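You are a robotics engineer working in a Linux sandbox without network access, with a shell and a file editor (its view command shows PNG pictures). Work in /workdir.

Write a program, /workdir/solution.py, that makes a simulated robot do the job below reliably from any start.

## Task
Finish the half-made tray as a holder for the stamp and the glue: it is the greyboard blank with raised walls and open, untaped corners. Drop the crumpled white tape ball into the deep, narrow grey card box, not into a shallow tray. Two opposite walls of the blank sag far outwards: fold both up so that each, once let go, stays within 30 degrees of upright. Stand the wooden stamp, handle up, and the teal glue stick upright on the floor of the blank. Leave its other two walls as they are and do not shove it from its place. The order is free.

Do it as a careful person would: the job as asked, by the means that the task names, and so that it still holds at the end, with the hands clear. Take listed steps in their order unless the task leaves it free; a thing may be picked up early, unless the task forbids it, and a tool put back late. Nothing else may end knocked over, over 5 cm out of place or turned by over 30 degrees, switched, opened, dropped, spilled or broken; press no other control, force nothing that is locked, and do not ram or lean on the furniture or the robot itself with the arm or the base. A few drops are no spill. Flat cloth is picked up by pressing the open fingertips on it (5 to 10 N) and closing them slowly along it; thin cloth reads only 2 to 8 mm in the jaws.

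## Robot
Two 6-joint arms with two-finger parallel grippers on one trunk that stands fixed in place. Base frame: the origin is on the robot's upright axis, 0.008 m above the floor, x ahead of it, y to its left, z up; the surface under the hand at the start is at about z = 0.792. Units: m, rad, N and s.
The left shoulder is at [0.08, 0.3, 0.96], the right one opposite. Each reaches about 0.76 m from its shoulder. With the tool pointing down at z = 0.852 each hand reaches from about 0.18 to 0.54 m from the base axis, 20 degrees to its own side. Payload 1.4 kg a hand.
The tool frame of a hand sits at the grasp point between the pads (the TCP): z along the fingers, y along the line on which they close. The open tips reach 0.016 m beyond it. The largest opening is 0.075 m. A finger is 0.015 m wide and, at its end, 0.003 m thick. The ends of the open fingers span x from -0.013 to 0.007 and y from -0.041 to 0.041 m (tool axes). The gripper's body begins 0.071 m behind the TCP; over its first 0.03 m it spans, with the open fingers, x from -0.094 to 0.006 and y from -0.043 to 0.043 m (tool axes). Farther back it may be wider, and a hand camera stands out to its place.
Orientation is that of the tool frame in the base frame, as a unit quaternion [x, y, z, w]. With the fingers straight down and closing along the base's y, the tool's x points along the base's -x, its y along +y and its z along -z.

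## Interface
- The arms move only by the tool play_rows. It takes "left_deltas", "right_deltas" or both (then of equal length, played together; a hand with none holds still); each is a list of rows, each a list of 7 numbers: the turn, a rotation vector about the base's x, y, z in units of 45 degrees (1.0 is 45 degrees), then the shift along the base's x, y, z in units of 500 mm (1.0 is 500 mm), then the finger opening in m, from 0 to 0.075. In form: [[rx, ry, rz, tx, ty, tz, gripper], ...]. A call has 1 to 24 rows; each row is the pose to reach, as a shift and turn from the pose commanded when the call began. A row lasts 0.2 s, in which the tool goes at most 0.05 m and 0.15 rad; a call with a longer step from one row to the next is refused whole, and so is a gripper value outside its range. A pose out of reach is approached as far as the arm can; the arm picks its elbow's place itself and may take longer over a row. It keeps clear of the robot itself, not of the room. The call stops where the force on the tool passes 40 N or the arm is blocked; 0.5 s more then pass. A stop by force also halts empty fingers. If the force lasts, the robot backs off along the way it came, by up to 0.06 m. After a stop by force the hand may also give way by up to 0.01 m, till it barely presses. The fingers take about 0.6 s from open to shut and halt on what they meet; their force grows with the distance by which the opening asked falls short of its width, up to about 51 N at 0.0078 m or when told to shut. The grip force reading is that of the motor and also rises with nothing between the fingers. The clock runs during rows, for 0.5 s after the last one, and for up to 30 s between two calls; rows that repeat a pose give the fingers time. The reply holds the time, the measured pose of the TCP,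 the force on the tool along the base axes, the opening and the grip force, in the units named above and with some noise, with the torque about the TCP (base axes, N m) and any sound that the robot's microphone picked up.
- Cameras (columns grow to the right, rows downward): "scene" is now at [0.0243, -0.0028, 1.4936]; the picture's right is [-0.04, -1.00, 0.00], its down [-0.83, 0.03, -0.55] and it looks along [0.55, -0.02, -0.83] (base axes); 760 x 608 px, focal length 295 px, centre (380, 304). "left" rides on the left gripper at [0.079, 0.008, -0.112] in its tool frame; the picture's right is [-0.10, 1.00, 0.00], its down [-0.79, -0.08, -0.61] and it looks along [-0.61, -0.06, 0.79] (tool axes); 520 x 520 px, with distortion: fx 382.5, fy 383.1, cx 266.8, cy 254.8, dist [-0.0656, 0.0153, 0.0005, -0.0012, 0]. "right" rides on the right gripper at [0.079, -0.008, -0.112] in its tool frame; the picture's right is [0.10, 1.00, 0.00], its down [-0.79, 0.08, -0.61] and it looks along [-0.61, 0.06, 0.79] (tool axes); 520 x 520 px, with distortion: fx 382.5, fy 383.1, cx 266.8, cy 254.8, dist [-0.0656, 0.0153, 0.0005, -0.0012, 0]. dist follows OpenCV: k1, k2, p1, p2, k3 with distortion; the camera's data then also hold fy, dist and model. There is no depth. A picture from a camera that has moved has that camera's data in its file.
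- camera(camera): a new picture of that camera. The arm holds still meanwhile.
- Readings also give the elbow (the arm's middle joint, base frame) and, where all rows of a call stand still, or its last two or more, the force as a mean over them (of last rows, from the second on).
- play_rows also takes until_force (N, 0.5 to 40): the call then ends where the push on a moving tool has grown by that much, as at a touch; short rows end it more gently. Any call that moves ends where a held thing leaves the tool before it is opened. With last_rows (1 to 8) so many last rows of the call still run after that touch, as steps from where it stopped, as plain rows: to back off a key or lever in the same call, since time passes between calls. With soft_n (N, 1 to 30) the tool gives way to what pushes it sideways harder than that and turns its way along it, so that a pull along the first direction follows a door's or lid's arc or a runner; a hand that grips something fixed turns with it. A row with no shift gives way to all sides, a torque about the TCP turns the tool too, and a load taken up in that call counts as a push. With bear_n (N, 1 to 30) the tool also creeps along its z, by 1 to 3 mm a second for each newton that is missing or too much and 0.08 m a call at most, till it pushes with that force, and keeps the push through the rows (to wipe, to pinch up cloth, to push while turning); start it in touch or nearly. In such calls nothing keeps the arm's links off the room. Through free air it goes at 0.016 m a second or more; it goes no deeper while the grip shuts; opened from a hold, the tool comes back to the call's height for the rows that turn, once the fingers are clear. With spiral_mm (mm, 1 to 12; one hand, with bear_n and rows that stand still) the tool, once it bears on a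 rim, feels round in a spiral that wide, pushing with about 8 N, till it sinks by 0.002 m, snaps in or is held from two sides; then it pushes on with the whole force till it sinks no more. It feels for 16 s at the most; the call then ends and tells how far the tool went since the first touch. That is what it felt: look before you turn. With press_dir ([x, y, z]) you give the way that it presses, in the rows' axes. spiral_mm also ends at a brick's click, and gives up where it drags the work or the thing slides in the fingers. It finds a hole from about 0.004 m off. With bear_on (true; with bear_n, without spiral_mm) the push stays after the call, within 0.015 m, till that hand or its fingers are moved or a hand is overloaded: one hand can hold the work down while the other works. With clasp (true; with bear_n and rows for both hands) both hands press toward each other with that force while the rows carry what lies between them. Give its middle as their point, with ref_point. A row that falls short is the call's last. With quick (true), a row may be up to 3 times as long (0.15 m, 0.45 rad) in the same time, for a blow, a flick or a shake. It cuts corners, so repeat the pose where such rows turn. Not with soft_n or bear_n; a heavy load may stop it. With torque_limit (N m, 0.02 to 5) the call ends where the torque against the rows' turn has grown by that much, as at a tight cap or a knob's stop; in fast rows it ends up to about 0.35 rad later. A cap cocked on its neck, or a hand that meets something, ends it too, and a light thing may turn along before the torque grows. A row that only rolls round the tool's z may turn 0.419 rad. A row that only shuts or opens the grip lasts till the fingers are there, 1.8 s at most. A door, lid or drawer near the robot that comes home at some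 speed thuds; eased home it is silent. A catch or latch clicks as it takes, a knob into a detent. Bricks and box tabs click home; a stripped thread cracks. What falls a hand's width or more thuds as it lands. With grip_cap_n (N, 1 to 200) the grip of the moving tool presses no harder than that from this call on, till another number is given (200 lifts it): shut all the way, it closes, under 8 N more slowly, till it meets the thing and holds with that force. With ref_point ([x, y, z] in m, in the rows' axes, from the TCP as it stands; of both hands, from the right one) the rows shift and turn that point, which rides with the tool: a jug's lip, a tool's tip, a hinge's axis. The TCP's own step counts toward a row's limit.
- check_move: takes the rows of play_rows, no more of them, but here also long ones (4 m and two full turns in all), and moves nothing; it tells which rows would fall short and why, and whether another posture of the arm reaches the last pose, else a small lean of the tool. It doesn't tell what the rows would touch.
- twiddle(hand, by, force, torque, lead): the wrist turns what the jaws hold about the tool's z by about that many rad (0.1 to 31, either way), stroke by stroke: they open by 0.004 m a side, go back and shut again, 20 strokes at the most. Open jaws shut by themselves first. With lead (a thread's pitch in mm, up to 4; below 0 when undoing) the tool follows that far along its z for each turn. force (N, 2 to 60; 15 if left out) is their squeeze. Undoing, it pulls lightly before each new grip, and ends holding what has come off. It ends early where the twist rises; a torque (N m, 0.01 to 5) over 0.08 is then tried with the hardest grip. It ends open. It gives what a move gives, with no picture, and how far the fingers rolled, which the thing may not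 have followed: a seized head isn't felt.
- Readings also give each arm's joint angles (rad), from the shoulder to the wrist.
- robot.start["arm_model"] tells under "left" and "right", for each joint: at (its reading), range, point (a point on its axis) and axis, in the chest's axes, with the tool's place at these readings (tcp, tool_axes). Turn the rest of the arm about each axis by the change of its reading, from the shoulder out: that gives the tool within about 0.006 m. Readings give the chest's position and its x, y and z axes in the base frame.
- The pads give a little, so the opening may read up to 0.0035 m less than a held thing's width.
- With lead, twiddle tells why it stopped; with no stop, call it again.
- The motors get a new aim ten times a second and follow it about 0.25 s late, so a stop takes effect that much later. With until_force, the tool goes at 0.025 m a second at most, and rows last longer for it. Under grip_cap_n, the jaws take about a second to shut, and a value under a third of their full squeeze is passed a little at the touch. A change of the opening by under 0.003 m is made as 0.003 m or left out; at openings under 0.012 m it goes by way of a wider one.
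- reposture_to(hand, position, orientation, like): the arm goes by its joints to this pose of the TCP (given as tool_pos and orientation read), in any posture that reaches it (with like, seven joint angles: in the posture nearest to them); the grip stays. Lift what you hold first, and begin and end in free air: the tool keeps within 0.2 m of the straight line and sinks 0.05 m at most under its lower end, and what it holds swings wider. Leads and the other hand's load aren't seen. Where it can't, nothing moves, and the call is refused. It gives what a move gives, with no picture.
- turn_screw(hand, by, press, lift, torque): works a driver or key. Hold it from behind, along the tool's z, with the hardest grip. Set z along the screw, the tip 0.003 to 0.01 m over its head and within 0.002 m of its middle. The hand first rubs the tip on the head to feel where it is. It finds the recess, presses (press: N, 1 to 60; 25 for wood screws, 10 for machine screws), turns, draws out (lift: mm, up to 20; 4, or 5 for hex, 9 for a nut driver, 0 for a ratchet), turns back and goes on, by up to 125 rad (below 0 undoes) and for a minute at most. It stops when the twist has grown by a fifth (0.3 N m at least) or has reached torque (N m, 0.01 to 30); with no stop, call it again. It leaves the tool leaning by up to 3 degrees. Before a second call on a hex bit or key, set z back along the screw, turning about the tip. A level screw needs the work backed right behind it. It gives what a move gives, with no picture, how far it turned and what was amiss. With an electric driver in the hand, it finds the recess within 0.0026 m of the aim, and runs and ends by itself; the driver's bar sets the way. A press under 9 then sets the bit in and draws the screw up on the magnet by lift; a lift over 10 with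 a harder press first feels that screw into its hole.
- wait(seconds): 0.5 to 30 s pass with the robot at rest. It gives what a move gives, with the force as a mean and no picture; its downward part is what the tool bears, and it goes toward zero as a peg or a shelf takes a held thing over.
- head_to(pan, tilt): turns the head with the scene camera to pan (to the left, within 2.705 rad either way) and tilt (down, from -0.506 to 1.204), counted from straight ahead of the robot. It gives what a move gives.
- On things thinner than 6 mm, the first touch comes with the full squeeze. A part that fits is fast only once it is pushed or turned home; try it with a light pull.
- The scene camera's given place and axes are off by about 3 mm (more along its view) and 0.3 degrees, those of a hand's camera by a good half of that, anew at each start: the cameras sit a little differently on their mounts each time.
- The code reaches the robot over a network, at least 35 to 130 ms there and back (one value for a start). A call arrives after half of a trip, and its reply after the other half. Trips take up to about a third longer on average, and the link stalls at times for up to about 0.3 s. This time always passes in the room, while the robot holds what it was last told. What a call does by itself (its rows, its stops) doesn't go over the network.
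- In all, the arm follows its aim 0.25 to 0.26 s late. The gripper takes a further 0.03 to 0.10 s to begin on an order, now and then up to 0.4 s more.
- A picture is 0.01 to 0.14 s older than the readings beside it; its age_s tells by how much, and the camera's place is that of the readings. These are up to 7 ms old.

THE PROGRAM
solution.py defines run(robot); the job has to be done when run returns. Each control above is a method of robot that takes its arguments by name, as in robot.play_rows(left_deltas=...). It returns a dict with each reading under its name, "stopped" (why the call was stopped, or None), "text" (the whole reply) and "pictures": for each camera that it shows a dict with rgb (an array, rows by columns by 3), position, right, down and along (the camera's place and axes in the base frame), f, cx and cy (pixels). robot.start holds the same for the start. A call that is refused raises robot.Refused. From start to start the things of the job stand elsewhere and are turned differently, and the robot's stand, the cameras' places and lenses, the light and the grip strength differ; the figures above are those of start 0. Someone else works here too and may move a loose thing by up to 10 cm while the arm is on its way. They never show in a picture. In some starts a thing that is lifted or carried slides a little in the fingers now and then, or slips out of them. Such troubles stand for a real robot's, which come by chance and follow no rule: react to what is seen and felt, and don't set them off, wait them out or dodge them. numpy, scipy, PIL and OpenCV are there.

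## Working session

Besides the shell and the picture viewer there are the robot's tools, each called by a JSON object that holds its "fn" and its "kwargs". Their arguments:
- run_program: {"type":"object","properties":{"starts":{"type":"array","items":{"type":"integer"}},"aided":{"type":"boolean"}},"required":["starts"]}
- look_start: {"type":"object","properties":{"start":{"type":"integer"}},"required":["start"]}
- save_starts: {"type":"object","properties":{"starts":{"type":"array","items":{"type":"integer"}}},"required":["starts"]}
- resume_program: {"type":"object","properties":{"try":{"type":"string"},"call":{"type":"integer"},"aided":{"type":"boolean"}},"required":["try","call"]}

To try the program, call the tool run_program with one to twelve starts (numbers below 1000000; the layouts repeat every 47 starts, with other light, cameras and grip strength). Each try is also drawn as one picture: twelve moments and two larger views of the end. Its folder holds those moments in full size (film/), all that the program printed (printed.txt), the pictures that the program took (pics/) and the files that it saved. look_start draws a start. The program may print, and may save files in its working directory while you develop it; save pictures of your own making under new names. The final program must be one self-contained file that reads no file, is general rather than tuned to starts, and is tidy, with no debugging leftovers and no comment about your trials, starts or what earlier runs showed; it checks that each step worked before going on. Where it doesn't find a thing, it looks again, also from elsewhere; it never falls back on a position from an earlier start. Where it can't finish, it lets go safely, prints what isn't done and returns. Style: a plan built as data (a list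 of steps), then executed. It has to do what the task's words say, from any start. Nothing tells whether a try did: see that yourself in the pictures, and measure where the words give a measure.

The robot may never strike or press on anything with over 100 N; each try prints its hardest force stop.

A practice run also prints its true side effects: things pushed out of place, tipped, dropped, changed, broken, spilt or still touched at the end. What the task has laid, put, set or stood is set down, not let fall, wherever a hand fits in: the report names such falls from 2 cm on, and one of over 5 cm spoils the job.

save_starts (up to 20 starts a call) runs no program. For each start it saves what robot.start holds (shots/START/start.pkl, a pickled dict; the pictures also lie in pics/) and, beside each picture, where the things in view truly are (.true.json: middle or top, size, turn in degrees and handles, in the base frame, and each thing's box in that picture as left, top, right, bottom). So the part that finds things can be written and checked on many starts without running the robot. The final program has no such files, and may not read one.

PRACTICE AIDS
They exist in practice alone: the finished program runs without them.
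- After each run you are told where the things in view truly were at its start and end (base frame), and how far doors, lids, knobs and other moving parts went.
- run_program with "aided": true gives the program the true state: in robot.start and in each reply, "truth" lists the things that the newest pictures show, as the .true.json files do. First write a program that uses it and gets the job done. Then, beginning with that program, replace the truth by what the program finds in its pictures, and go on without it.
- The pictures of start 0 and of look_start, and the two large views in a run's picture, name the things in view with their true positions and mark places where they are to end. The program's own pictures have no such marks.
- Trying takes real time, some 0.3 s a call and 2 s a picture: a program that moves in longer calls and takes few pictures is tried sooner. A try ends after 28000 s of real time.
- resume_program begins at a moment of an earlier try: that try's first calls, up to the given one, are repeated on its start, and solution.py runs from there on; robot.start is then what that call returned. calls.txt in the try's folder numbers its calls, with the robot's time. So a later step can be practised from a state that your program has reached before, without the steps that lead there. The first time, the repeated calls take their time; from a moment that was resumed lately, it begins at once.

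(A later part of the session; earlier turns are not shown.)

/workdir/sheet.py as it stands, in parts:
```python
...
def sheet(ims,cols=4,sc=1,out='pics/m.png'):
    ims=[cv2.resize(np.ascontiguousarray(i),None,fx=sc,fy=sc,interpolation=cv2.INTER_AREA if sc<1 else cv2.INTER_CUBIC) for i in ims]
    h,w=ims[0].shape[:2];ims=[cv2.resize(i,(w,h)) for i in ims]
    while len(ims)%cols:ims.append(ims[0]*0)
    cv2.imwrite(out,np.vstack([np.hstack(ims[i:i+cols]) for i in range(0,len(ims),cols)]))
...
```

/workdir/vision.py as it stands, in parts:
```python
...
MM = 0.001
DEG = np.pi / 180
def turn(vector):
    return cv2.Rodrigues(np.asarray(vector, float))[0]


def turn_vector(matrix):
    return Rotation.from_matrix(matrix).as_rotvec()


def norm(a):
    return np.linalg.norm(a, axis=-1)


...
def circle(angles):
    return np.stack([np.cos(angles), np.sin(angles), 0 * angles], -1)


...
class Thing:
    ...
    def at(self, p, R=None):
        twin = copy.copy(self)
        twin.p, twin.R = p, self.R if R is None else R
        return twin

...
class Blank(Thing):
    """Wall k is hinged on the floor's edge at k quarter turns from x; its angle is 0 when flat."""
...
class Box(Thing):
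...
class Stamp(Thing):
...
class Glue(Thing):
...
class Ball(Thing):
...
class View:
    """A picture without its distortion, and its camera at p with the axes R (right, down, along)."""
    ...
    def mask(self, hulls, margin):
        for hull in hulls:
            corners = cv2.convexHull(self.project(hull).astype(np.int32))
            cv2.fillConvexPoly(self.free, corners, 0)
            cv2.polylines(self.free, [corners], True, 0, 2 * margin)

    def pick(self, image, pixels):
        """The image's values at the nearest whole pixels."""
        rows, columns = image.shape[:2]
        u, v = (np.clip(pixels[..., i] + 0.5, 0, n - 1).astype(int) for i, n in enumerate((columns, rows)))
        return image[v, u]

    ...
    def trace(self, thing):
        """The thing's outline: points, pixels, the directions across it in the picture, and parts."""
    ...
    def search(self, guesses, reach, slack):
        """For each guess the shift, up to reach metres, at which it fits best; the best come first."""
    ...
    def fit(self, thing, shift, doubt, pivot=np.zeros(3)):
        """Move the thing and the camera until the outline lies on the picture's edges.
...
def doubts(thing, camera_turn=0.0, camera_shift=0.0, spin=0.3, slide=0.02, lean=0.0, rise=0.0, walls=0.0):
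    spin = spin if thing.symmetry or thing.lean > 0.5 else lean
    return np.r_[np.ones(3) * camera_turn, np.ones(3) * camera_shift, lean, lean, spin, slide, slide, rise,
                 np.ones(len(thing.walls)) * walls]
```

```bash
cd /workdir && cat kin.py base.py sheet.py t_scene.py gm.py ov.py
```

```text
import numpy as np, pickle
from scipy.spatial.transform import Rotation as Rot
class Kin:
    def __init__(s,m,chest):
        k=[0,1,3,4,5,6]
        s.at=np.array(m['at'])[k]; s.rng=np.array(m['range'])[k]
        s.pt=np.array(m['point'])[k]+chest; a=np.array(m['axis'])[k]; s.ax=a/np.linalg.norm(a,axis=1)[:,None]
        s.tcp=np.array(m['tcp'])+chest; s.R0=Rot.from_matrix(np.array(m['tool_axes']).T).as_matrix()
    def fk(s,q):
        R=np.eye(3);t=np.zeros(3);P=[];A=[]
        for i in range(6):
            P.append(R@s.pt[i]+t);A.append(R@s.ax[i])
            Ri=Rot.from_rotvec(s.ax[i]*(q[i]-s.at[i])).as_matrix()
            t=t+R@(s.pt[i]-Ri@s.pt[i]);R=R@Ri
        return R@s.tcp+t,R@s.R0,np.array(P),np.array(A)
    def ik(s,p,R,q=None):
        q=s.at.copy() if q is None else q.copy()
        for _ in range(60):
            pp,RR,P,A=s.fk(q)
            e=np.r_[p-pp,0.3*Rot.from_matrix(R@RR.T).as_rotvec()]
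            if np.linalg.norm(e)<1e-4:break
            J=np.vstack([np.cross(A,pp-P).T,0.3*A.T])
            dq=np.linalg.solve(J.T@J+1e-4*np.eye(6),J.T@e)
            q=np.clip(q+dq*min(1,0.4/np.abs(dq).max()),s.rng[:,0],s.rng[:,1])
        return q,np.linalg.norm(e)
DOWN=np.diag([-1.,1,-1])
def ori(head,tilt,roll=0):
    return Rot.from_euler('ZY',[head,-tilt]).as_matrix()@DOWN@Rot.from_euler('z',roll).as_matrix()
if __name__=='__main__':
    st=pickle.load(open('shots/0/start.pkl','rb'))
    K=Kin(st['arm_model']['right'],np.array(st['chest position']))
    for z in (0.81,0.86,0.9,0.95,1.0,1.1):
      print('z',z)
      for tilt in (-30,-15,0,10,20,30,40,50,60,70,80,90):
        ok=[r for r in np.arange(0.1,0.85,0.01) if K.ik(np.array([0.06+r,-0.3,z]),ori(0,np.radians(tilt)))[1]<1e-3]
        print('   ',tilt,ok and (round(float(ok[0]),2),round(float(ok[-1]),2)),end='')
      print()
    import json
    for s in range(47):
        T=[]
        for c in('scene','left','right'): T+=json.load(open(f'shots/{s}/pics/000_{c}.true.json'))['things']
        D={t['name']:t for t in T}
        o=f'{s:2d}'
        for n in('greyboard blank','deep card box','lot stamp','glue stick'):
            if n in D:
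                c=np.array(D[n]['centre'][:2]); 
                b=np.array(D['greyboard blank']['centre'][:2]);y=np.radians(D['greyboard blank']['yaw']+90)
                d=c-b; d=[d[0]*np.cos(y)+d[1]*np.sin(y),-d[0]*np.sin(y)+d[1]*np.cos(y)]
                o+=f" | {n.split()[-1]} L{np.linalg.norm(c-[.06,.3]):.2f} R{np.linalg.norm(c-[.06,-.3]):.2f}"+(f" ({d[0]:+.3f},{d[1]:+.3f})" if 'blank' not in n else '')
        print(o)
import numpy as np, pickle, time, os
from scipy.spatial.transform import Rotation as Rot
from kin import *
np.set_printoptions(precision=4,suppress=True,linewidth=200)
LOG=[]
def say(*a): print(*a,file=open('out.txt','a'))
class Arm:
    def __init__(s,robot,side):
        s.robot=robot;s.side=side;st=robot.start
        s.K=Kin(st['arm_model'][side],np.array(st['chest position']))
        s.read(st); s.cp=s.p.copy(); s.cR=s.R.copy(); s.g=0.075
    def read(s,r):
        s.r=r
        s.p=np.array(r[s.side+'_tool_pos']);s.R=Rot.from_quat(r[s.side+'_orientation']).as_matrix()
        s.open=r[s.side+'_opening'];s.F=np.array(r[s.side+'_ft_force'])
    def go(s,p=None,R=None,g=None,step=0.04,hold=0,tag='',**kw):
        p=s.cp if p is None else np.array(p,float);R=s.cR if R is None else R; g=s.g if g is None else g
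        rv=Rot.from_matrix(R@s.cR.T).as_rotvec();d=p-s.cp
        n=int(max(1,np.ceil(np.linalg.norm(d)/step),np.ceil(np.linalg.norm(rv)/0.14)))
        if n+hold>24:
            s.go(s.cp+d/2,Rot.from_rotvec(rv/2).as_matrix()@s.cR,g,step,0,**kw); return s.go(p,R,g,step,hold,tag,**kw)
        rows=[list(rv*min(1,i/n)/(np.pi/4))+list(d*min(1,i/n)/0.5)+[g] for i in range(1,n+1+hold)]
        r=s.robot.play_rows(**{s.side+'_deltas':rows},**kw)
        s.cp,s.cR,s.g=p,R,g; s.read(r)
        say(tag,s.side,'t',r['t'],'cmd',p,'err mm',(1000*(s.p-p)).round(1),'deg',np.degrees(Rot.from_matrix(s.R@R.T).as_rotvec()).round(1),'F',s.F,'open',s.open,r[s.side+'_finger_force'],r['stopped'])
        r['cmd']=(s.side,p,R);LOG.append((tag,r))
        return r
    def pic(s,cam=None,tag=''):
        r=s.robot.camera(camera=cam or s.side);LOG.append((tag,r));return r
def dump(): pickle.dump(LOG,open('log.pkl','wb'))
LAG=np.array([4,12,10,7,6,6])*1e-3
def playq(A,qs,g=None,tag='',**kw):
    gs=np.broadcast_to(A.g if g is None else g,len(qs))
    for i in range(0,len(qs),24):
        rows=[]
        for q,gg in zip(qs[i:i+24],gs[i:i+24]):
            p,R=A.K.fk(q)[:2]
            rows.append(list(Rot.from_matrix(R@A.cR.T).as_rotvec()/(np.pi/4))+list((p-A.cp)/0.5)+[float(gg)])
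        r=A.robot.play_rows(**{A.side+'_deltas':rows},**kw)
        A.cp,A.cR,A.g=p,R,gg;A.read(r);LOG.append((tag,r))
        ex=[k for k in r if 'reach' in k]
        if ex or r['stopped']:say('!!',[r[k] for k in ex],r['stopped'])
    return r
def qnow(A): return A.K.ik(A.p,A.R,np.array(A.r[A.side+'_joint angles'])[[0,1,3,4,5,6]])[0]
def ff(q0,qs):
    qs=np.array(qs);d=np.diff(np.vstack([q0,qs]),axis=0)
    return qs+LAG*np.clip(d/0.002,-1,1)
def line(A,p,R,step=0.03):
    q0=qnow(A);q1,e=A.K.ik(p,R,q0)
    assert e<1e-3,(p,e)
    n=int(max(1,np.ceil(np.linalg.norm(p-A.p)/step),np.ceil(np.abs(q1-q0).max()/step/3)))
    return q0,np.linspace(q0,q1,n+1)[1:]
import pickle,cv2,numpy as np,sys
def sheet(ims,cols=4,sc=1,out='pics/m.png'):
    ims=[cv2.resize(np.ascontiguousarray(i),None,fx=sc,fy=sc,interpolation=cv2.INTER_AREA if sc<1 else cv2.INTER_CUBIC) for i in ims]
    h,w=ims[0].shape[:2];ims=[cv2.resize(i,(w,h)) for i in ims]
    while len(ims)%cols:ims.append(ims[0]*0)
    cv2.imwrite(out,np.vstack([np.hstack(ims[i:i+cols]) for i in range(0,len(ims),cols)]))
if __name__=='__main__':
    L=pickle.load(open(sys.argv[1]+'/log.pkl','rb'))
    ims=[p['rgb'][::-1,::-1,::-1] for t,r in L[1:] for c,p in r.get('pictures',{}).items() if c!='scene']
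    sheet(ims,5,0.62)
from vision import *
import pickle,json,sys,time
np.set_printoptions(precision=2,suppress=True,linewidth=200)
NAMES={'blank':'greyboard blank','box':'deep card box','stamp':'lot stamp','glue':'glue stick','ball':'crumpled tape ball'}
def scan(view,thing,spots,n=8):
    yaws=np.arange(0,thing.symmetry,(30 if thing.name=='stamp' else 10)*DEG) if thing.symmetry else [0]
    c=view.search([thing.at(p,turn(Z*y)) for p in spots for y in yaws],0.07,3.5*MM)[:n]
    return sorted([view.fit(g,s,doubts(thing,slide=0.1))[:2] for g,s in c],key=lambda e:-e[0])
if __name__=='__main__':
  for s in map(int,sys.argv[1:]):
    T={t['name']:t for t in json.load(open(f'shots/{s}/pics/000_scene.true.json'))['things']}
    v=View(pickle.load(open(f'shots/{s}/start.pkl','rb'))['pictures']['scene'],[])
    z=T['greyboard blank']['foot_top_z'][0]
    spots=[np.array([x,y,z]) for x in np.arange(.36,.85,.12) for y in np.arange(-.48,.5,.12)]
    o=f'{s:2d}';t0=time.time()
    for th in(Blank(),Box(),Stamp(),Glue(),Ball()):
        if NAMES[th.name] not in T:continue
        t=T[NAMES[th.name]];r=scan(v,th,spots,14)
        if not r:o+=' | none';continue
        e=r[0][1].p[:2]-t['centre'][:2];ey=wrap(2*(bearing(r[0][1].R[:,0])-(t['yaw']+90*(th.name=='blank'))*DEG))/2/DEG*bool(th.symmetry)
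        alt=max([a for a,b in r if norm(b.p-r[0][1].p)>.03]+[0])
        o+=f' | {th.name} {r[0][0]:.2f}/{alt:.2f} {e[0]/MM:+4.0f} {e[1]/MM:+4.0f} {ey:+3.0f}'
        if r[0][0]>.3:v.others.append(r[0][1])
    print(o,round(time.time()-t0),flush=True)
from ov import *
from sheet import sheet
def slab(*rows):
    return np.array([[x,y,z] for (x0,x1,y0,y1,z) in rows for x in(x0,x1) for y in(y0,y1)])/1000
def hulls(o,side):
    H=[]
    for s in(1,-1):
        a,b,c,d=(-5,1,0,2.5,16),(-17,6,0,6,-6),(-70,6,0,28,-56),(-85,6,0,28,-76)
        for f in(slab(a,b),slab(b,c,d)):H.append((f+[0,o/2,0])*[1,s,1])
    H.append(slab((-94,7,-45,45,-62),(-94,7,-45,45,-101)))
    H.append(slab((-74,-14,-30,30,-101),(-74,-14,-30,30,-200)))
    H.append(slab((-135,-74,-30,30,-135),(-135,-74,-30,30,-200)))
    H.append(slab((70,102,-14,14,-103),(70,102,-14,14,-135))+[0,.008*side,0])
    return H
L=pickle.load(open(f'runs/007_start1/log.pkl','rb'))
ims=[]
for t,r in L[1:]:
    if 'right_tool_pos' in r:last=r
    if t=='g' or (len(ims)==0 and 'right' in r['pictures']):
        c,p=list(r['pictures'].items())[0]
        im=(255*(p['rgb'][:,:,::-1]/255)**.55).astype(np.uint8);im=cv2.resize(im,None,fx=2,fy=2,interpolation=cv2.INTER_CUBIC)
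        R=Rot.from_quat(last['right_orientation']).as_matrix()
        for h in hulls(last['right_opening'],-1):
            if c=='right' and h[:,2].min()<-.11:continue
            q=proj(p,h@R.T+last['right_tool_pos'])*2+([6,-26] if c=='left' else 0)
            cv2.polylines(im,[cv2.convexHull(q.astype(np.int32))],True,(0,0,255),1 if c=='left' else 2)
        im=im[::-1,::-1]
        ims.append(cv2.resize(im,(520,520)) if c=='right' else im[200:720,280:800])
sheet(ims,4,0.9)
import pickle,cv2,numpy as np,sys
from scipy.spatial.transform import Rotation as Rot
def proj(p,X):
    R=np.array([p['right'],p['down'],p['along']]);Xc=(X-p['position'])@R.T
    K=np.array([[p['f'],0,p['cx']],[0,p.get('fy',p['f']),p['cy']],[0,0,1]])
    return cv2.projectPoints(Xc,np.zeros(3),np.zeros(3),K,np.array(p.get('dist',np.zeros(5)),float))[0][:,0]
def blank(c,yaw,ang,h=0.034,a=0.049):
    E=[]
    for k in range(4):
        t=yaw+k*np.pi/2;n=np.array([np.cos(t),np.sin(t),0]);e=np.array([-n[1],n[0],0])
        w=h*(n*np.cos(ang[k])+np.array([0,0,np.sin(ang[k])]))
        q=[c+a*n-a*e,c+a*n+a*e,c+a*n+a*e+w,c+a*n-a*e+w]
        E+=[(q[i],q[(i+1)%4]) for i in range(4)]
    return np.array(E)
def boxe(c,yaw,s):
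    R=Rot.from_euler('z',yaw).as_matrix();E=[]
    for ax in range(3):
        for i in(-1,1):
            for j in(-1,1):
                E.append([c+R@(np.roll([k,i,j],ax)*np.array(s)/2) for k in(-1,1)])
    return np.array(E)
if __name__=='__main__':
  L=pickle.load(open(sys.argv[1]+'/log.pkl','rb'))
  T={t['name']:t for t in L[0][1]['truth']}
  ims=[]
  for t,r in L:
    if 'right' not in r.get('pictures',{}):continue
    p=r['pictures']['right'];im=p['rgb'][:,:,::-1].copy()
    b=T['greyboard blank'];E=list(blank(np.array(b['centre'])+[0,0,.001],np.radians(b['yaw']),np.radians([39.2,73.1,39.2,73.1])))
    for n in('deep card box','lot stamp','glue stick','crumpled tape ball'):E+=list(boxe(np.array(T[n]['centre']),np.radians(T[n]['yaw']),T[n]['size']))
    for e in E:
        q=proj(p,np.linspace(e[0],e[1],5))
        if np.abs(q).max()<1000:cv2.polylines(im,[(q*16).astype(np.int32)],False,(0,0,255),1,cv2.LINE_AA,4)
    ims.append(im[::-1,::-1])
  cv2.imwrite('pics/m.png',np.vstack([np.hstack(ims[:4]),np.hstack(ims[4:8])]))
```

View /workdir/start0/pics/000_scene.png

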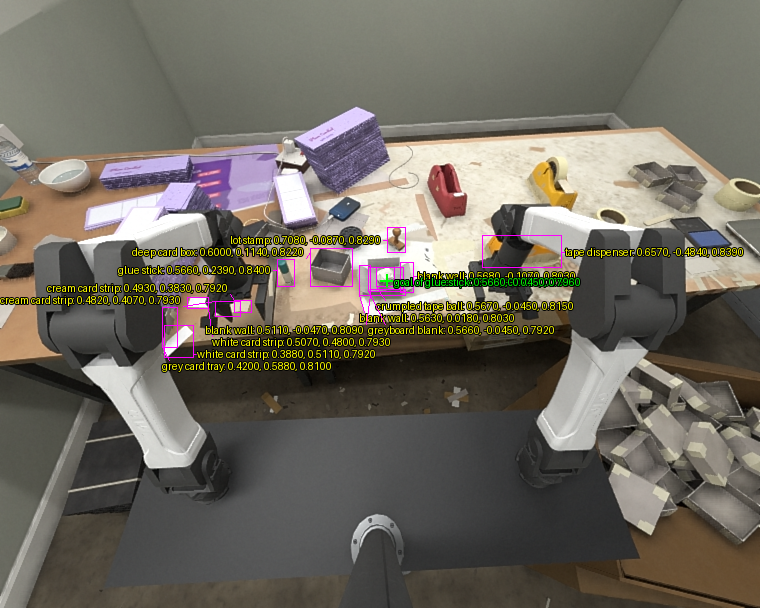

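```bash
cd /workdir && python3 sheet.py runs/007_start1 && cat exp2.py exp5.py && python3 -c "
import pickle
L=pickle.load(open('runs/007_start1/log.pkl','rb'))
for t,r in L: print(repr(t), list(r.get('pictures',{})), [x['name'] for x in r.get('truth',[])][:6])
import pprint; pprint.pprint(L[0][1]['arm_model'],width=200,compact=True)
"
```

```text
from base import *
def run(robot):
    LOG.append(('start',robot.start))
    T={t['name']:t for t in robot.start['truth']}
    Z=np.array([0,0,1.])
    arms={}
    for side,sy in(('right',-.3),('left',.3)):
        A=Arm(robot,side);arms[side]=A
        A.go(A.cp+[0,0,0.06]); home=A.cp.copy(),A.cR.copy()
        for name,views in (('greyboard blank',((0.12,0.14,10),(0.03,0.09,30),(0.07,0.15,40))),('lot stamp' if side=='right' else 'glue stick',((0.08,0.15,35),(0.04,0.125,45))),('deep card box',((0.08,0.15,35),))):
            if name not in T or (side=='right' and 'box' in name):continue
            b=np.array(T[name]['centre']);b[2]=T[name]['foot_top_z'][0]
            h=np.arctan2(b[1]-sy,b[0]-.06);u=np.array([np.cos(h),np.sin(h),0])
            for back,up,tilt in views:
                if side=='left':up=max(up,0.13)
                A.go(b-back*u+up*Z,ori(h,np.radians(tilt)),hold=1)
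                r=A.pic()
        A.go(A.cp+[0,0,0.02]);A.go(home[0]+[-.1,0,0.03],home[1])
    A.pic('scene')
    if abs(T['greyboard blank']['centre'][0]-0.611)<0.001:
        L,R=arms['left'],arms['right']
        R.go([0.50,-0.12,1.0],ori(0,np.radians(30)))
        L.go([0.40,0.10,1.1],ori(np.radians(-75),np.radians(50)));L.pic(tag='g')
        R.go(g=0,hold=3);L.pic(tag='g')
        R.go(R=ori(0,np.radians(30),np.pi/2));L.pic(tag='g')
        R.go(g=0.075,hold=3);L.pic(tag='g')
        R.go(R=ori(0,np.radians(30),0));R.go(R=ori(0,np.radians(30),-np.pi/2));L.pic(tag='g')
        R.go(g=0,hold=3);L.pic(tag='g');R.pic(tag='g')
    dump()
from base import *
def state(r):
    T={t['name']:t for t in r['truth']};b=T.get('greyboard blank')
    say('      blank',b and (b['centre'],b['yaw'],b['tilt']),[(t['pivot'][1],t['now']) for t in r['truth'] if t['name']=='blank wall' and t['now']>5])
def run(robot):
    LOG.append(('start',robot.start))
    T={t['name']:t for t in robot.start['truth']}
    Z=np.array([0,0,1.])
    b=np.array(T['greyboard blank']['centre']);yaw=np.radians(T['greyboard blank']['yaw']+90)
    ex=np.array([np.cos(yaw),np.sin(yaw),0]);ey=np.cross(Z,ex)
    A=Arm(robot,'right')
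    A.go(A.cp+[0,0,0.06])
    def fine(p,R,g=None,n=2,step=0.03):
        q0,qs=line(A,p,R,step);playq(A,ff(q0,qs),g);o=[(1000*(A.p-p)).round(1),(1000*(qnow(A)-qs[-1])*np.sign(qs[-1]-q0)).round()]
        for i in range(n):
            if np.linalg.norm(A.p-p)<0.0015:break
            playq(A,ff(qnow(A),qs[-1:]));o.append((1000*(A.p-p)).round(1))
        say('ff',o[-1])
    R=ori(yaw,np.radians(30))
    fine(b+0.11*Z,ori(yaw,np.radians(35)))
    fine(b+0.025*Z,R)
    A.go(g=0,hold=2,grip_cap_n=9)
    fine(b+0.12*Z,ori(yaw,np.radians(35)),n=0)
    fine(b+0.12*Z-0.28*ey-0.07*ex,R,n=0);fine(b+0.03*Z-0.28*ey-0.07*ex,R,n=0);A.go(g=0.075,hold=2);A.go(A.cp+0.08*Z)

    A.go(g=0.04,grip_cap_n=200)
    def pose(roll,half,up=0):
        Rr=Rot.from_rotvec(sg*ex*np.radians(roll)).as_matrix()
        R=ori(yaw,np.radians(35))
        return b+sg*0.049*ey+0.001*Z+Rr@((hh+up)*Z+sg*half*ey-R@[0.007,0,0.016]),Rr@R
    for sg,r0,top,hh in ((-1,0,0,0.004),(1,-12,8,0.008)):
        fine(*pose(r0,0.012,0.05),g=0.036)
        fine(*pose(r0,0.012),step=0.01);state(A.pic())
        for h,g in((.009,.024),(.0075,.018),(.005,.012),(.002,.006),(0,0)):
            q0=qnow(A);qs=[A.K.ik(*pose(r0,h),q0)[0]]*2
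            playq(A,ff(q0,qs)[[0,0]],g);say(A.open,A.r['right_finger_force'],A.F,A.p-pose(r0,h)[0]);state(A.pic())
        q0=qnow(A);qs=[A.K.ik(*pose(r,0),q0)[0] for r in np.linspace(r0,top,7)[1:]]
        playq(A,ff(q0,qs));say(top,A.open,A.r['right_finger_force'],A.F,A.p-pose(top,0)[0]);state(A.pic())
        q0=qnow(A);qs=[A.K.ik(*pose(top,h),q0)[0] for h in np.linspace(0,.006,5)[1:]]
        playq(A,ff(q0,qs),np.linspace(0.0,0.032,5)[1:]);state(A.r)
        fine(*pose(top,0.006,0.05),n=0);state(A.r)
    state(robot.wait(seconds=30));state(robot.wait(seconds=30))
    dump()
'start' ['scene', 'right', 'left'] ['crumpled tape ball', 'deep card box', 'blank wall', 'blank wall', 'lot stamp', 'greyboard blank']
'' [] ['crumpled tape ball', 'deep card box', 'blank wall', 'blank wall', 'lot stamp', 'greyboard blank']
'' [] ['crumpled tape ball', 'deep card box', 'blank wall', 'blank wall', 'lot stamp', 'greyboard blank']
'' ['right'] ['crumpled tape ball', 'deep card box', 'blank wall', 'blank wall', 'lot stamp', 'greyboard blank']
'' [] ['crumpled tape ball', 'deep card box', 'blank wall', 'blank wall', 'lot stamp', 'greyboard blank']
'' ['right'] ['crumpled tape ball', 'deep card box', 'blank wall', 'blank wall', 'lot stamp', 'greyboard blank']
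'' [] ['crumpled tape ball', 'deep card box', 'blank wall', 'blank wall', 'lot stamp', 'greyboard blank']
'' ['right'] ['crumpled tape ball', 'deep card box', 'blank wall', 'blank wall', 'lot stamp', 'greyboard blank']
'' [] ['crumpled tape ball', 'deep card box', 'blank wall', 'blank wall', 'lot stamp', 'greyboard blank']
'' ['right'] ['crumpled tape ball', 'deep card box', 'blank wall', 'blank wall', 'lot stamp', 'greyboard blank']
'' [] ['crumpled tape ball', 'deep card box', 'blank wall', 'blank wall', 'lot stamp', 'greyboard blank']
'' ['right'] ['crumpled tape ball', 'deep card box', 'blank wall', 'blank wall', 'lot stamp', 'greyboard blank']
'' [] ['crumpled tape ball', 'deep card box', 'blank wall', 'blank wall', 'lot stamp', 'greyboard blank']
'' [] ['crumpled tape ball', 'deep card box', 'blank wall', 'blank wall', 'lot stamp', 'greyboard blank']
'' [] ['crumpled tape ball', 'deep card box', 'blank wall', 'blank wall', 'lot stamp', 'greyboard blank']
'' [] ['crumpled tape ball', 'deep card box', 'blank wall', 'blank wall', 'lot stamp', 'greyboard blank']
'' ['left'] ['crumpled tape ball', 'deep card box', 'blank wall', 'blank wall', 'lot stamp', 'greyboard blank']
'' [] ['crumpled tape ball', 'deep card box', 'blank wall', 'blank wall', 'lot stamp', 'greyboard blank']
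'' ['left'] ['crumpled tape ball', 'deep card box', 'blank wall', 'blank wall', 'lot stamp', 'greyboard blank']
'' [] ['crumpled tape ball', 'deep card box', 'blank wall', 'blank wall', 'lot stamp', 'greyboard blank']
'' ['left'] ['crumpled tape ball', 'deep card box', 'blank wall', 'blank wall', 'lot stamp', 'greyboard blank']
'' [] ['crumpled tape ball', 'deep card box', 'blank wall', 'blank wall', 'lot stamp', 'greyboard blank']
'' ['left'] ['crumpled tape ball', 'deep card box', 'blank wall', 'blank wall', 'lot stamp', 'greyboard blank']
'' [] ['crumpled tape ball', 'deep card box', 'blank wall', 'blank wall', 'lot stamp', 'greyboard blank']
'' ['left'] ['crumpled tape ball', 'deep card box', 'blank wall', 'blank wall', 'lot stamp', 'greyboard blank']
'' [] ['crumpled tape ball', 'deep card box', 'blank wall', 'blank wall', 'lot stamp', 'greyboard blank']
'' ['left'] ['crumpled tape ball', 'deep card box', 'blank wall', 'blank wall', 'lot stamp', 'greyboard blank']
'' [] ['crumpled tape ball', 'deep card box', 'blank wall', 'blank wall', 'lot stamp', 'greyboard blank']
'' [] ['crumpled tape ball', 'deep card box', 'blank wall', 'blank wall', 'lot stamp', 'greyboard blank']
'' ['scene'] ['crumpled tape ball', 'deep card box', 'blank wall', 'blank wall', 'lot stamp', 'greyboard blank']
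'' [] ['crumpled tape ball', 'deep card box', 'blank wall', 'blank wall', 'lot stamp', 'greyboard blank']
'' [] ['crumpled tape ball', 'deep card box', 'blank wall', 'blank wall', 'lot stamp', 'greyboard blank']
'g' ['left'] ['crumpled tape ball', 'deep card box', 'blank wall', 'blank wall', 'lot stamp', 'greyboard blank']
'' [] ['crumpled tape ball', 'deep card box', 'blank wall', 'blank wall', 'lot stamp', 'greyboard blank']
'g' ['left'] ['crumpled tape ball', 'deep card box', 'blank wall', 'blank wall', 'lot stamp', 'greyboard blank']
'' [] ['crumpled tape ball', 'deep card box', 'blank wall', 'blank wall', 'lot stamp', 'greyboard blank']
'g' ['left'] ['crumpled tape ball', 'deep card box', 'blank wall', 'blank wall', 'lot stamp', 'greyboard blank']
'' [] ['crumpled tape ball', 'deep card box', 'blank wall', 'blank wall', 'lot stamp', 'greyboard blank']
'g' ['left'] ['crumpled tape ball', 'deep card box', 'blank wall', 'blank wall', 'lot stamp', 'greyboard blank']
'' [] ['crumpled tape ball', 'deep card box', 'blank wall', 'blank wall', 'lot stamp', 'greyboard blank']
'' [] ['crumpled tape ball', 'deep card box', 'blank wall', 'blank wall', 'lot stamp', 'greyboard blank']
'g' ['left'] ['crumpled tape ball', 'deep card box', 'blank wall', 'blank wall', 'lot stamp', 'greyboard blank']
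'' [] ['crumpled tape ball', 'deep card box', 'blank wall', 'blank wall', 'lot stamp', 'greyboard blank']
'g' ['left'] ['crumpled tape ball', 'deep card box', 'blank wall', 'blank wall', 'lot stamp', 'greyboard blank']
'g' ['right'] ['crumpled tape ball', 'deep card box', 'blank wall', 'blank wall', 'lot stamp', 'greyboard blank']
{'left': {'at': [-0.00367, 0.46286, 0.0, 1.61652, 1.07704, 1.57848, -0.00401],
          'axis': [[0.0, 0.0, -1.0], [-0.0037, 1.0, 0.0], [0.0, 0.0, 0.0], [-0.0037, 1.0, 0.0], [-0.0037, 1.0, 0.0], [0.9999, 0.0037, -0.0149], [0.0149, -0.0076, 0.9999]],
          'point': [[0.06, 0.3, -0.0409], [0.08, 0.3, 0.0], [0.08, 0.3, 0.0], [0.1979, 0.3005, 0.2362], [0.4411, 0.3014, 0.1693], [0.4795, 0.3015, 0.0947], [0.4395, 0.3017, 0.06]],
          'range': [[-2.58309, 3.01942], [-1.53589, 2.05949], [0.0, 0.0], [0.03491, 3.05433], [-1.53589, 1.53589], [0.03491, 3.10669], [-2.05949, 2.05949]],
          'slides': [False, False, False, False, False, False, False],
          'tcp': [0.3935, 0.3027, -0.0703],
          'tool_axes': [[-0.9999, 0.0004, 0.0149], [0.0005, 1.0, 0.0076], [-0.0149, 0.0076, -0.9999]]},
 'right': {'at': [-0.00454, 0.46757, 0.0, 1.62961, 1.04667, 1.57795, -0.00559],
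           'axis': [[0.0, 0.0, 1.0], [0.0045, 1.0, 0.0], [0.0, 0.0, 0.0], [0.0045, 1.0, 0.0], [0.0045, 1.0, 0.0], [-1.0, 0.0045, 0.0023], [-0.0024, -0.0072, -1.0]],
           'point': [[0.06, -0.3, -0.0409], [0.08, -0.3001, 0.0], [0.08, -0.3001, 0.0], [0.199, -0.3006, 0.2357], [0.441, -0.3017, 0.1644], [0.4803, -0.3019, 0.0903], [0.4407, -0.302, 0.0551]],
           'range': [[-2.58309, 3.01942], [-1.53589, 2.05949], [0.0, 0.0], [0.03491, 3.05433], [-1.53589, 1.53589], [0.03491, 3.10669], [-2.05949, 2.05949]],
           'slides': [False, False, False, False, False, False, False],
           'tcp': [0.3964, -0.3029, -0.0758],
           'tool_axes': [[-1.0, -0.0011, 0.0024], [-0.0011, 1.0, -0.0072], [-0.0024, -0.0072, -1.0]]}}
```

View /workdir/pics/m.png

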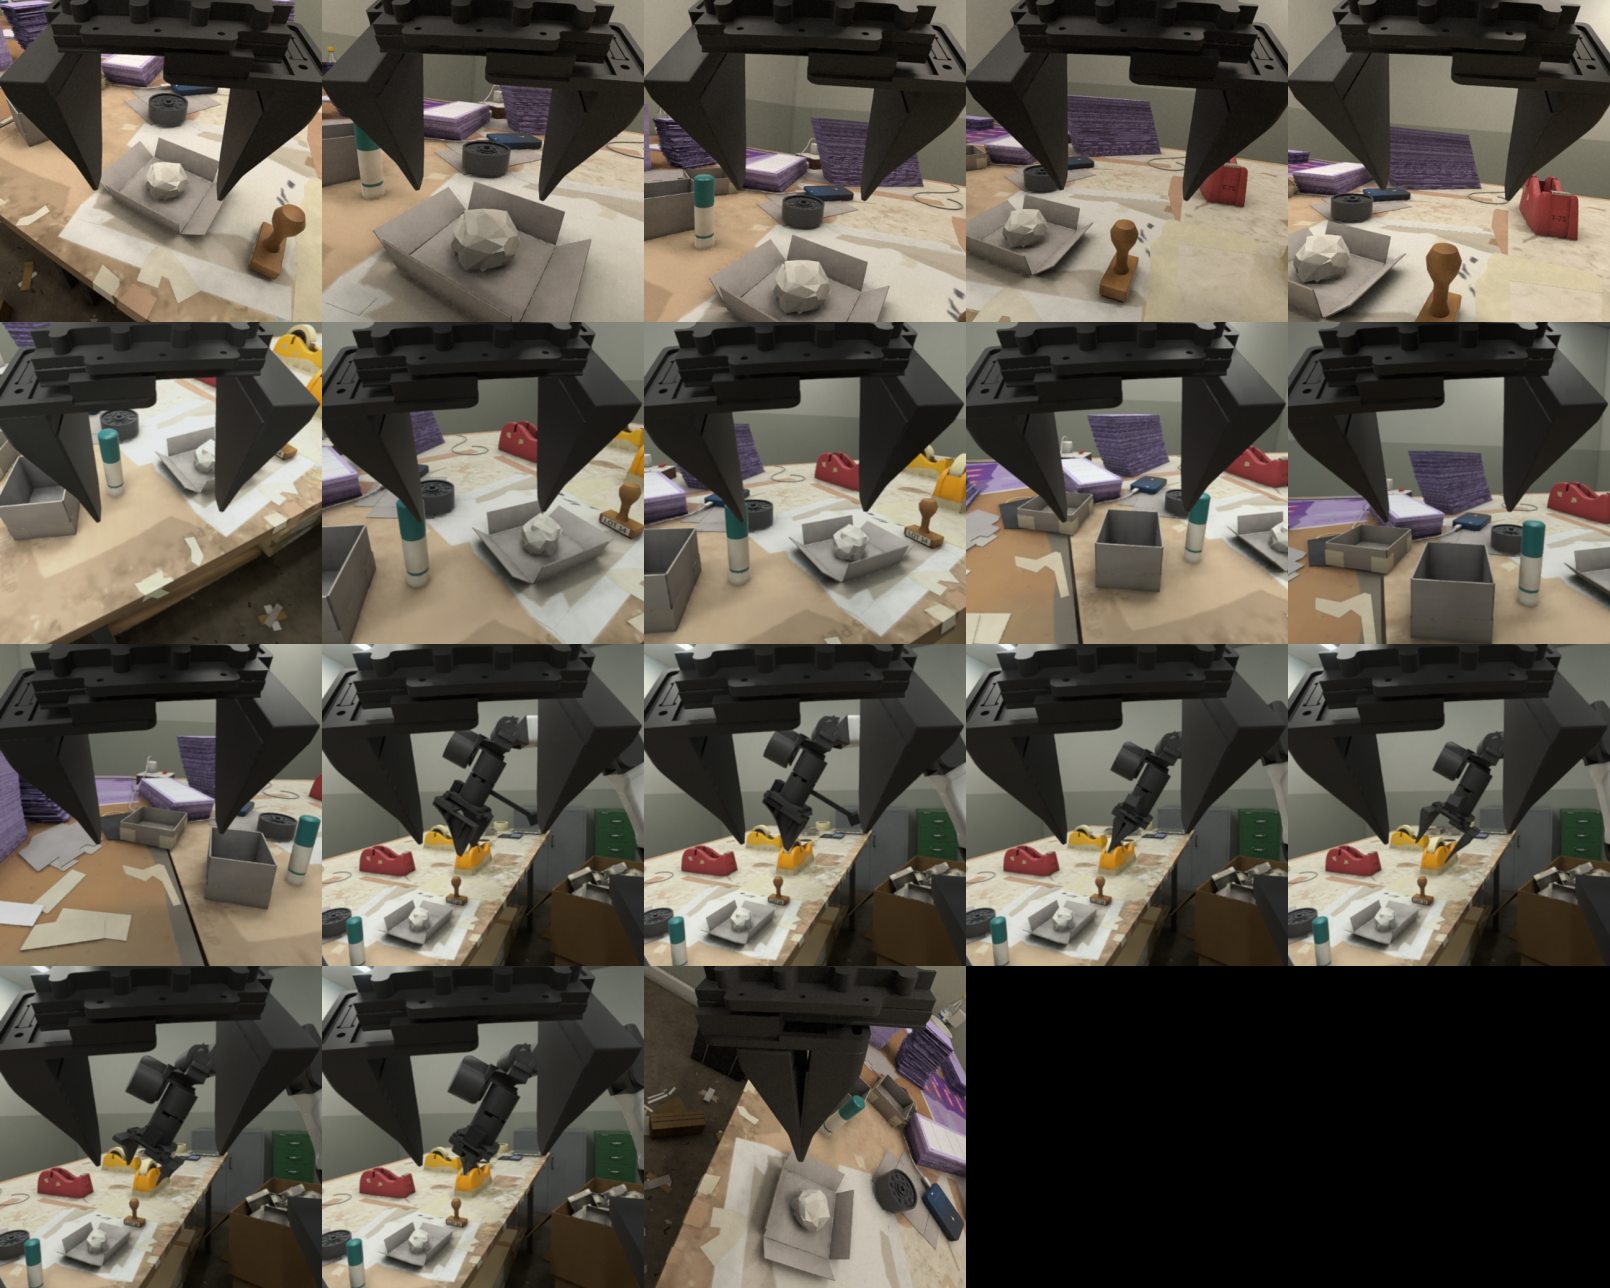

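```bash
cd /workdir && cat > t_hand.py <<'EOF'
from vision import *
import pickle,json,sys,time
from sheet import sheet
np.set_printoptions(precision=1,suppress=True,linewidth=200)
NAMES={'blank':'greyboard blank','box':'deep card box','stamp':'lot stamp','glue':'glue stick','ball':'crumpled tape ball'}
def slab(*rows):
    return np.array([[x,y,z] for (x0,x1,y0,y1,z) in rows for x in(x0,x1) for y in(y0,y1)])/1000
def hulls(o):
    H=[]
    for s in(1,-1):
        a,b,c,d=(-5,1,0,2.5,16),(-17,6,0,6,-6),(-70,6,0,26,-56),(-85,6,0,26,-76)
        for f in(slab(a,b),slab(b,c,d)):H.append((f+[0,o/2,0])*[1,s,1])
    H.append(slab((-94,7,-45,45,-62),(-94,7,-45,45,-101)))
    return H
def truths(r):
    T={t['name']:t for t in r['truth']};out={}
    for th in(Blank(),Box(),Stamp(),Glue(),Ball()):
        t=T.get(NAMES[th.name])
        if t: out[th.name]=th.at(np.r_[t['centre'][:2],t['foot_top_z'][0]],turn(Z*(t['yaw']+90*(th.name=='blank'))*DEG))
    return out
def draw(pic,items):
    v=View(pic);rgb=np.ascontiguousarray(pic['rgb'])
    if pic.get('dist') is not None:
        rgb=cv2.undistort(rgb,np.array([[v.f[0],0,v.centre[0]],[0,v.f[1],v.centre[1]],[0,0,1]]),np.array(pic['dist'],float))
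    im=rgb[:,:,::-1].copy()
    for th,vv,col in items:
        for u in vv.trace(th)[1]:
            if abs(u).max()<2000:cv2.circle(im,tuple((u*16).astype(int)),16,col if vv.pick(vv.free,u) else (255,0,0),-1,cv2.LINE_AA,4)
    return im
def views(run):
    L=pickle.load(open(run+'/log.pkl','rb'));T={}
    for t,r in L[::-1]:T.update(truths(r))
    for t,r in L:
        if 'right_tool_pos' in r:last=r
        if t in('g','start'):continue
        for c,pic in r.get('pictures',{}).items():
            if c=='scene':continue
            p=np.array(last[c+'_tool_pos']);R=Rotation.from_quat(last[c+'_orientation']).as_matrix()
            v=View(pic,list(T.values()));v.mask([h@R.T+p for h in hulls(last[c+'_opening'])],6)
            yield c,pic,v,p,R,np.array(last[c+'_joint angles']),T
if __name__=='__main__':
  ims=[]
  for run in sys.argv[1:]:
    print(run)
    for c,pic,v,p,R,q,T in views(run):
        items=[]
        for n,th in T.items():
            if norm(th.p-v.p)>0.36 or v.pick(v.free,v.trace(th)[1]).mean()<0.6:continue
            t0=time.time()
            cand=v.search([th],0.04,3*MM)
            if not cand:print(n,'none');continue
            like,th2,v2=v.fit(*cand[0],doubts(th,3*DEG,0.012,spin=0,slide=0,walls=0.03),p)
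            items.append((th2,v2,(0,0,255)))
            print(f'{c:5s} {n:5s} d={norm(th.p-v.p):.2f} like {like:.2f} rot(tool)',R.T@turn_vector(v2.R@v.R.T)/DEG,'shift',(v2.p+v2.R@v.R.T@(p-v.p)-p)/MM,th2.walls/DEG,f'{time.time()-t0:.2f}s')
        ims.append(draw(pic,items)[::-1,::-1]);print()
  sheet(ims[:12],4,0.85)
EOF
OMP_NUM_THREADS=1 python3 t_hand.py runs/007_start1
```

```text
runs/007_start1
right blank d=0.32 like 0.58 rot(tool) [ 1.3 -0.9 -0.2] shift [-2.7  0.2  4.3] [73.3 38.9 72.6 39.2] 0.15s
right stamp d=0.30 like 0.70 rot(tool) [ 1.7 -0.9 -0.6] shift [-0.9  1.3  4.3] [] 0.08s
right ball  d=0.32 like 0.42 rot(tool) [0.5 0.1 0.2] shift [-2.9 -3.3  2.4] [] 0.05s

right blank d=0.21 like 0.74 rot(tool) [ 1.6 -1.  -0.5] shift [-3.3  1.3  2.5] [73.  38.7 72.2 38.8] 0.20s
right glue  d=0.31 like 0.21 rot(tool) [ 1.4 -1.8 -0.9] shift [ 1.5  6.3 -1.2] [] 0.05s
right ball  d=0.21 like 0.27 rot(tool) [0.1 0.4 0.1] shift [-12.5  -5.6   6.7] [] 0.06s

right blank d=0.27 like 0.71 rot(tool) [ 1.3 -0.8 -0.4] shift [-3.8 -0.3  3.7] [73.1 38.7 72.7 38.9] 0.16s
right glue  d=0.36 like 0.68 rot(tool) [ 0.8 -1.2 -0.4] shift [ 3.7  5.3 -2.6] [] 0.05s
right ball  d=0.27 like 0.40 rot(tool) [ 0.5  0.8 -0.1] shift [-10.5  -7.2   8.2] [] 0.04s

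right blank d=0.35 like 0.56 rot(tool) [ 1.8 -0.7 -0.2] shift [-6.8  2.2  6. ] [73.2 39.  72.8 39.2] 0.13s
right stamp d=0.28 like 0.74 rot(tool) [ 1.1 -2.1 -0.1] shift [-3.5  0.7  2.8] [] 0.07s
right ball  d=0.35 like 0.32 rot(tool) [ 0.  -0.4  0.5] shift [ 5.8  4.4 -3. ] [] 0.04s

right blank d=0.31 like 0.62 rot(tool) [-0.2  0.5 -0.6] shift [-7.  -6.3  9.4] [73.5 39.  73.5 39.4] 0.11s
right stamp d=0.23 like 0.67 rot(tool) [ 1.5 -1.8  0.1] shift [-3.2  0.4  4. ] [] 0.06s
right ball  d=0.31 like 0.37 rot(tool) [ 1.2  0.8 -0.6] shift [ 0.7 -3.8 -7. ] [] 0.04s

left  glue  d=0.36 like 0.72 rot(tool) [ 1.  -3.3  1.3] shift [ 6.4 -9.1 -3.4] [] 0.10s

left  blank d=0.33 like 0.59 rot(tool) [ 0.9 -2.6  3.7] shift [-2.2  2.4  5.9] [72.9 38.7 72.7 39. ] 0.13s
left  glue  d=0.28 like 0.77 rot(tool) [-0.1 -3.1  0.9] shift [ 4.4 -4.6  0.9] [] 0.07s
left  ball  d=0.33 like 0.37 rot(tool) [ 1.3 -0.5 -0. ] shift [-6.   5.6 11.1] [] 0.04s

left  blank d=0.36 like 0.61 rot(tool) [ 1.  -2.7  4. ] shift [-6.5  2.2  8.8] [72.9 38.7 72.9 39.1] 0.11s
left  box   d=0.31 like 0.61 rot(tool) [ 0.4 -2.8  3.3] shift [-5.6 -2.8  7.6] [] 0.08s
left  glue  d=0.31 like 0.71 rot(tool) [ 0.  -2.8  1.5] shift [ 2.7 -6.9  4.4] [] 0.05s
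left  ball  d=0.36 like 0.31 rot(tool) [ 1.7 -0.9  0.2] shift [-11.    7.4  13.1] [] 0.03s

left  box   d=0.33 like 0.68 rot(tool) [ 0.8 -3.5  2.9] shift [-5.5  0.9  6.7] [] 0.12s
left  glue  d=0.36 like 0.72 rot(tool) [-0.2 -3.7  2.1] shift [-2.4 -7.6  2.7] [] 0.05s

left  box   d=0.29 like 0.66 rot(tool) [ 0.4 -3.4  2.9] shift [-5.6  3.   8.5] [] 0.09s
left  glue  d=0.32 like 0.74 rot(tool) [-0.5 -3.5  2.3] shift [-4.2 -3.4  6.1] [] 0.04s

left  box   d=0.35 like 0.65 rot(tool) [ 0.8 -3.8  2.8] shift [-6.9  1.   5.1] [] 0.11s
```

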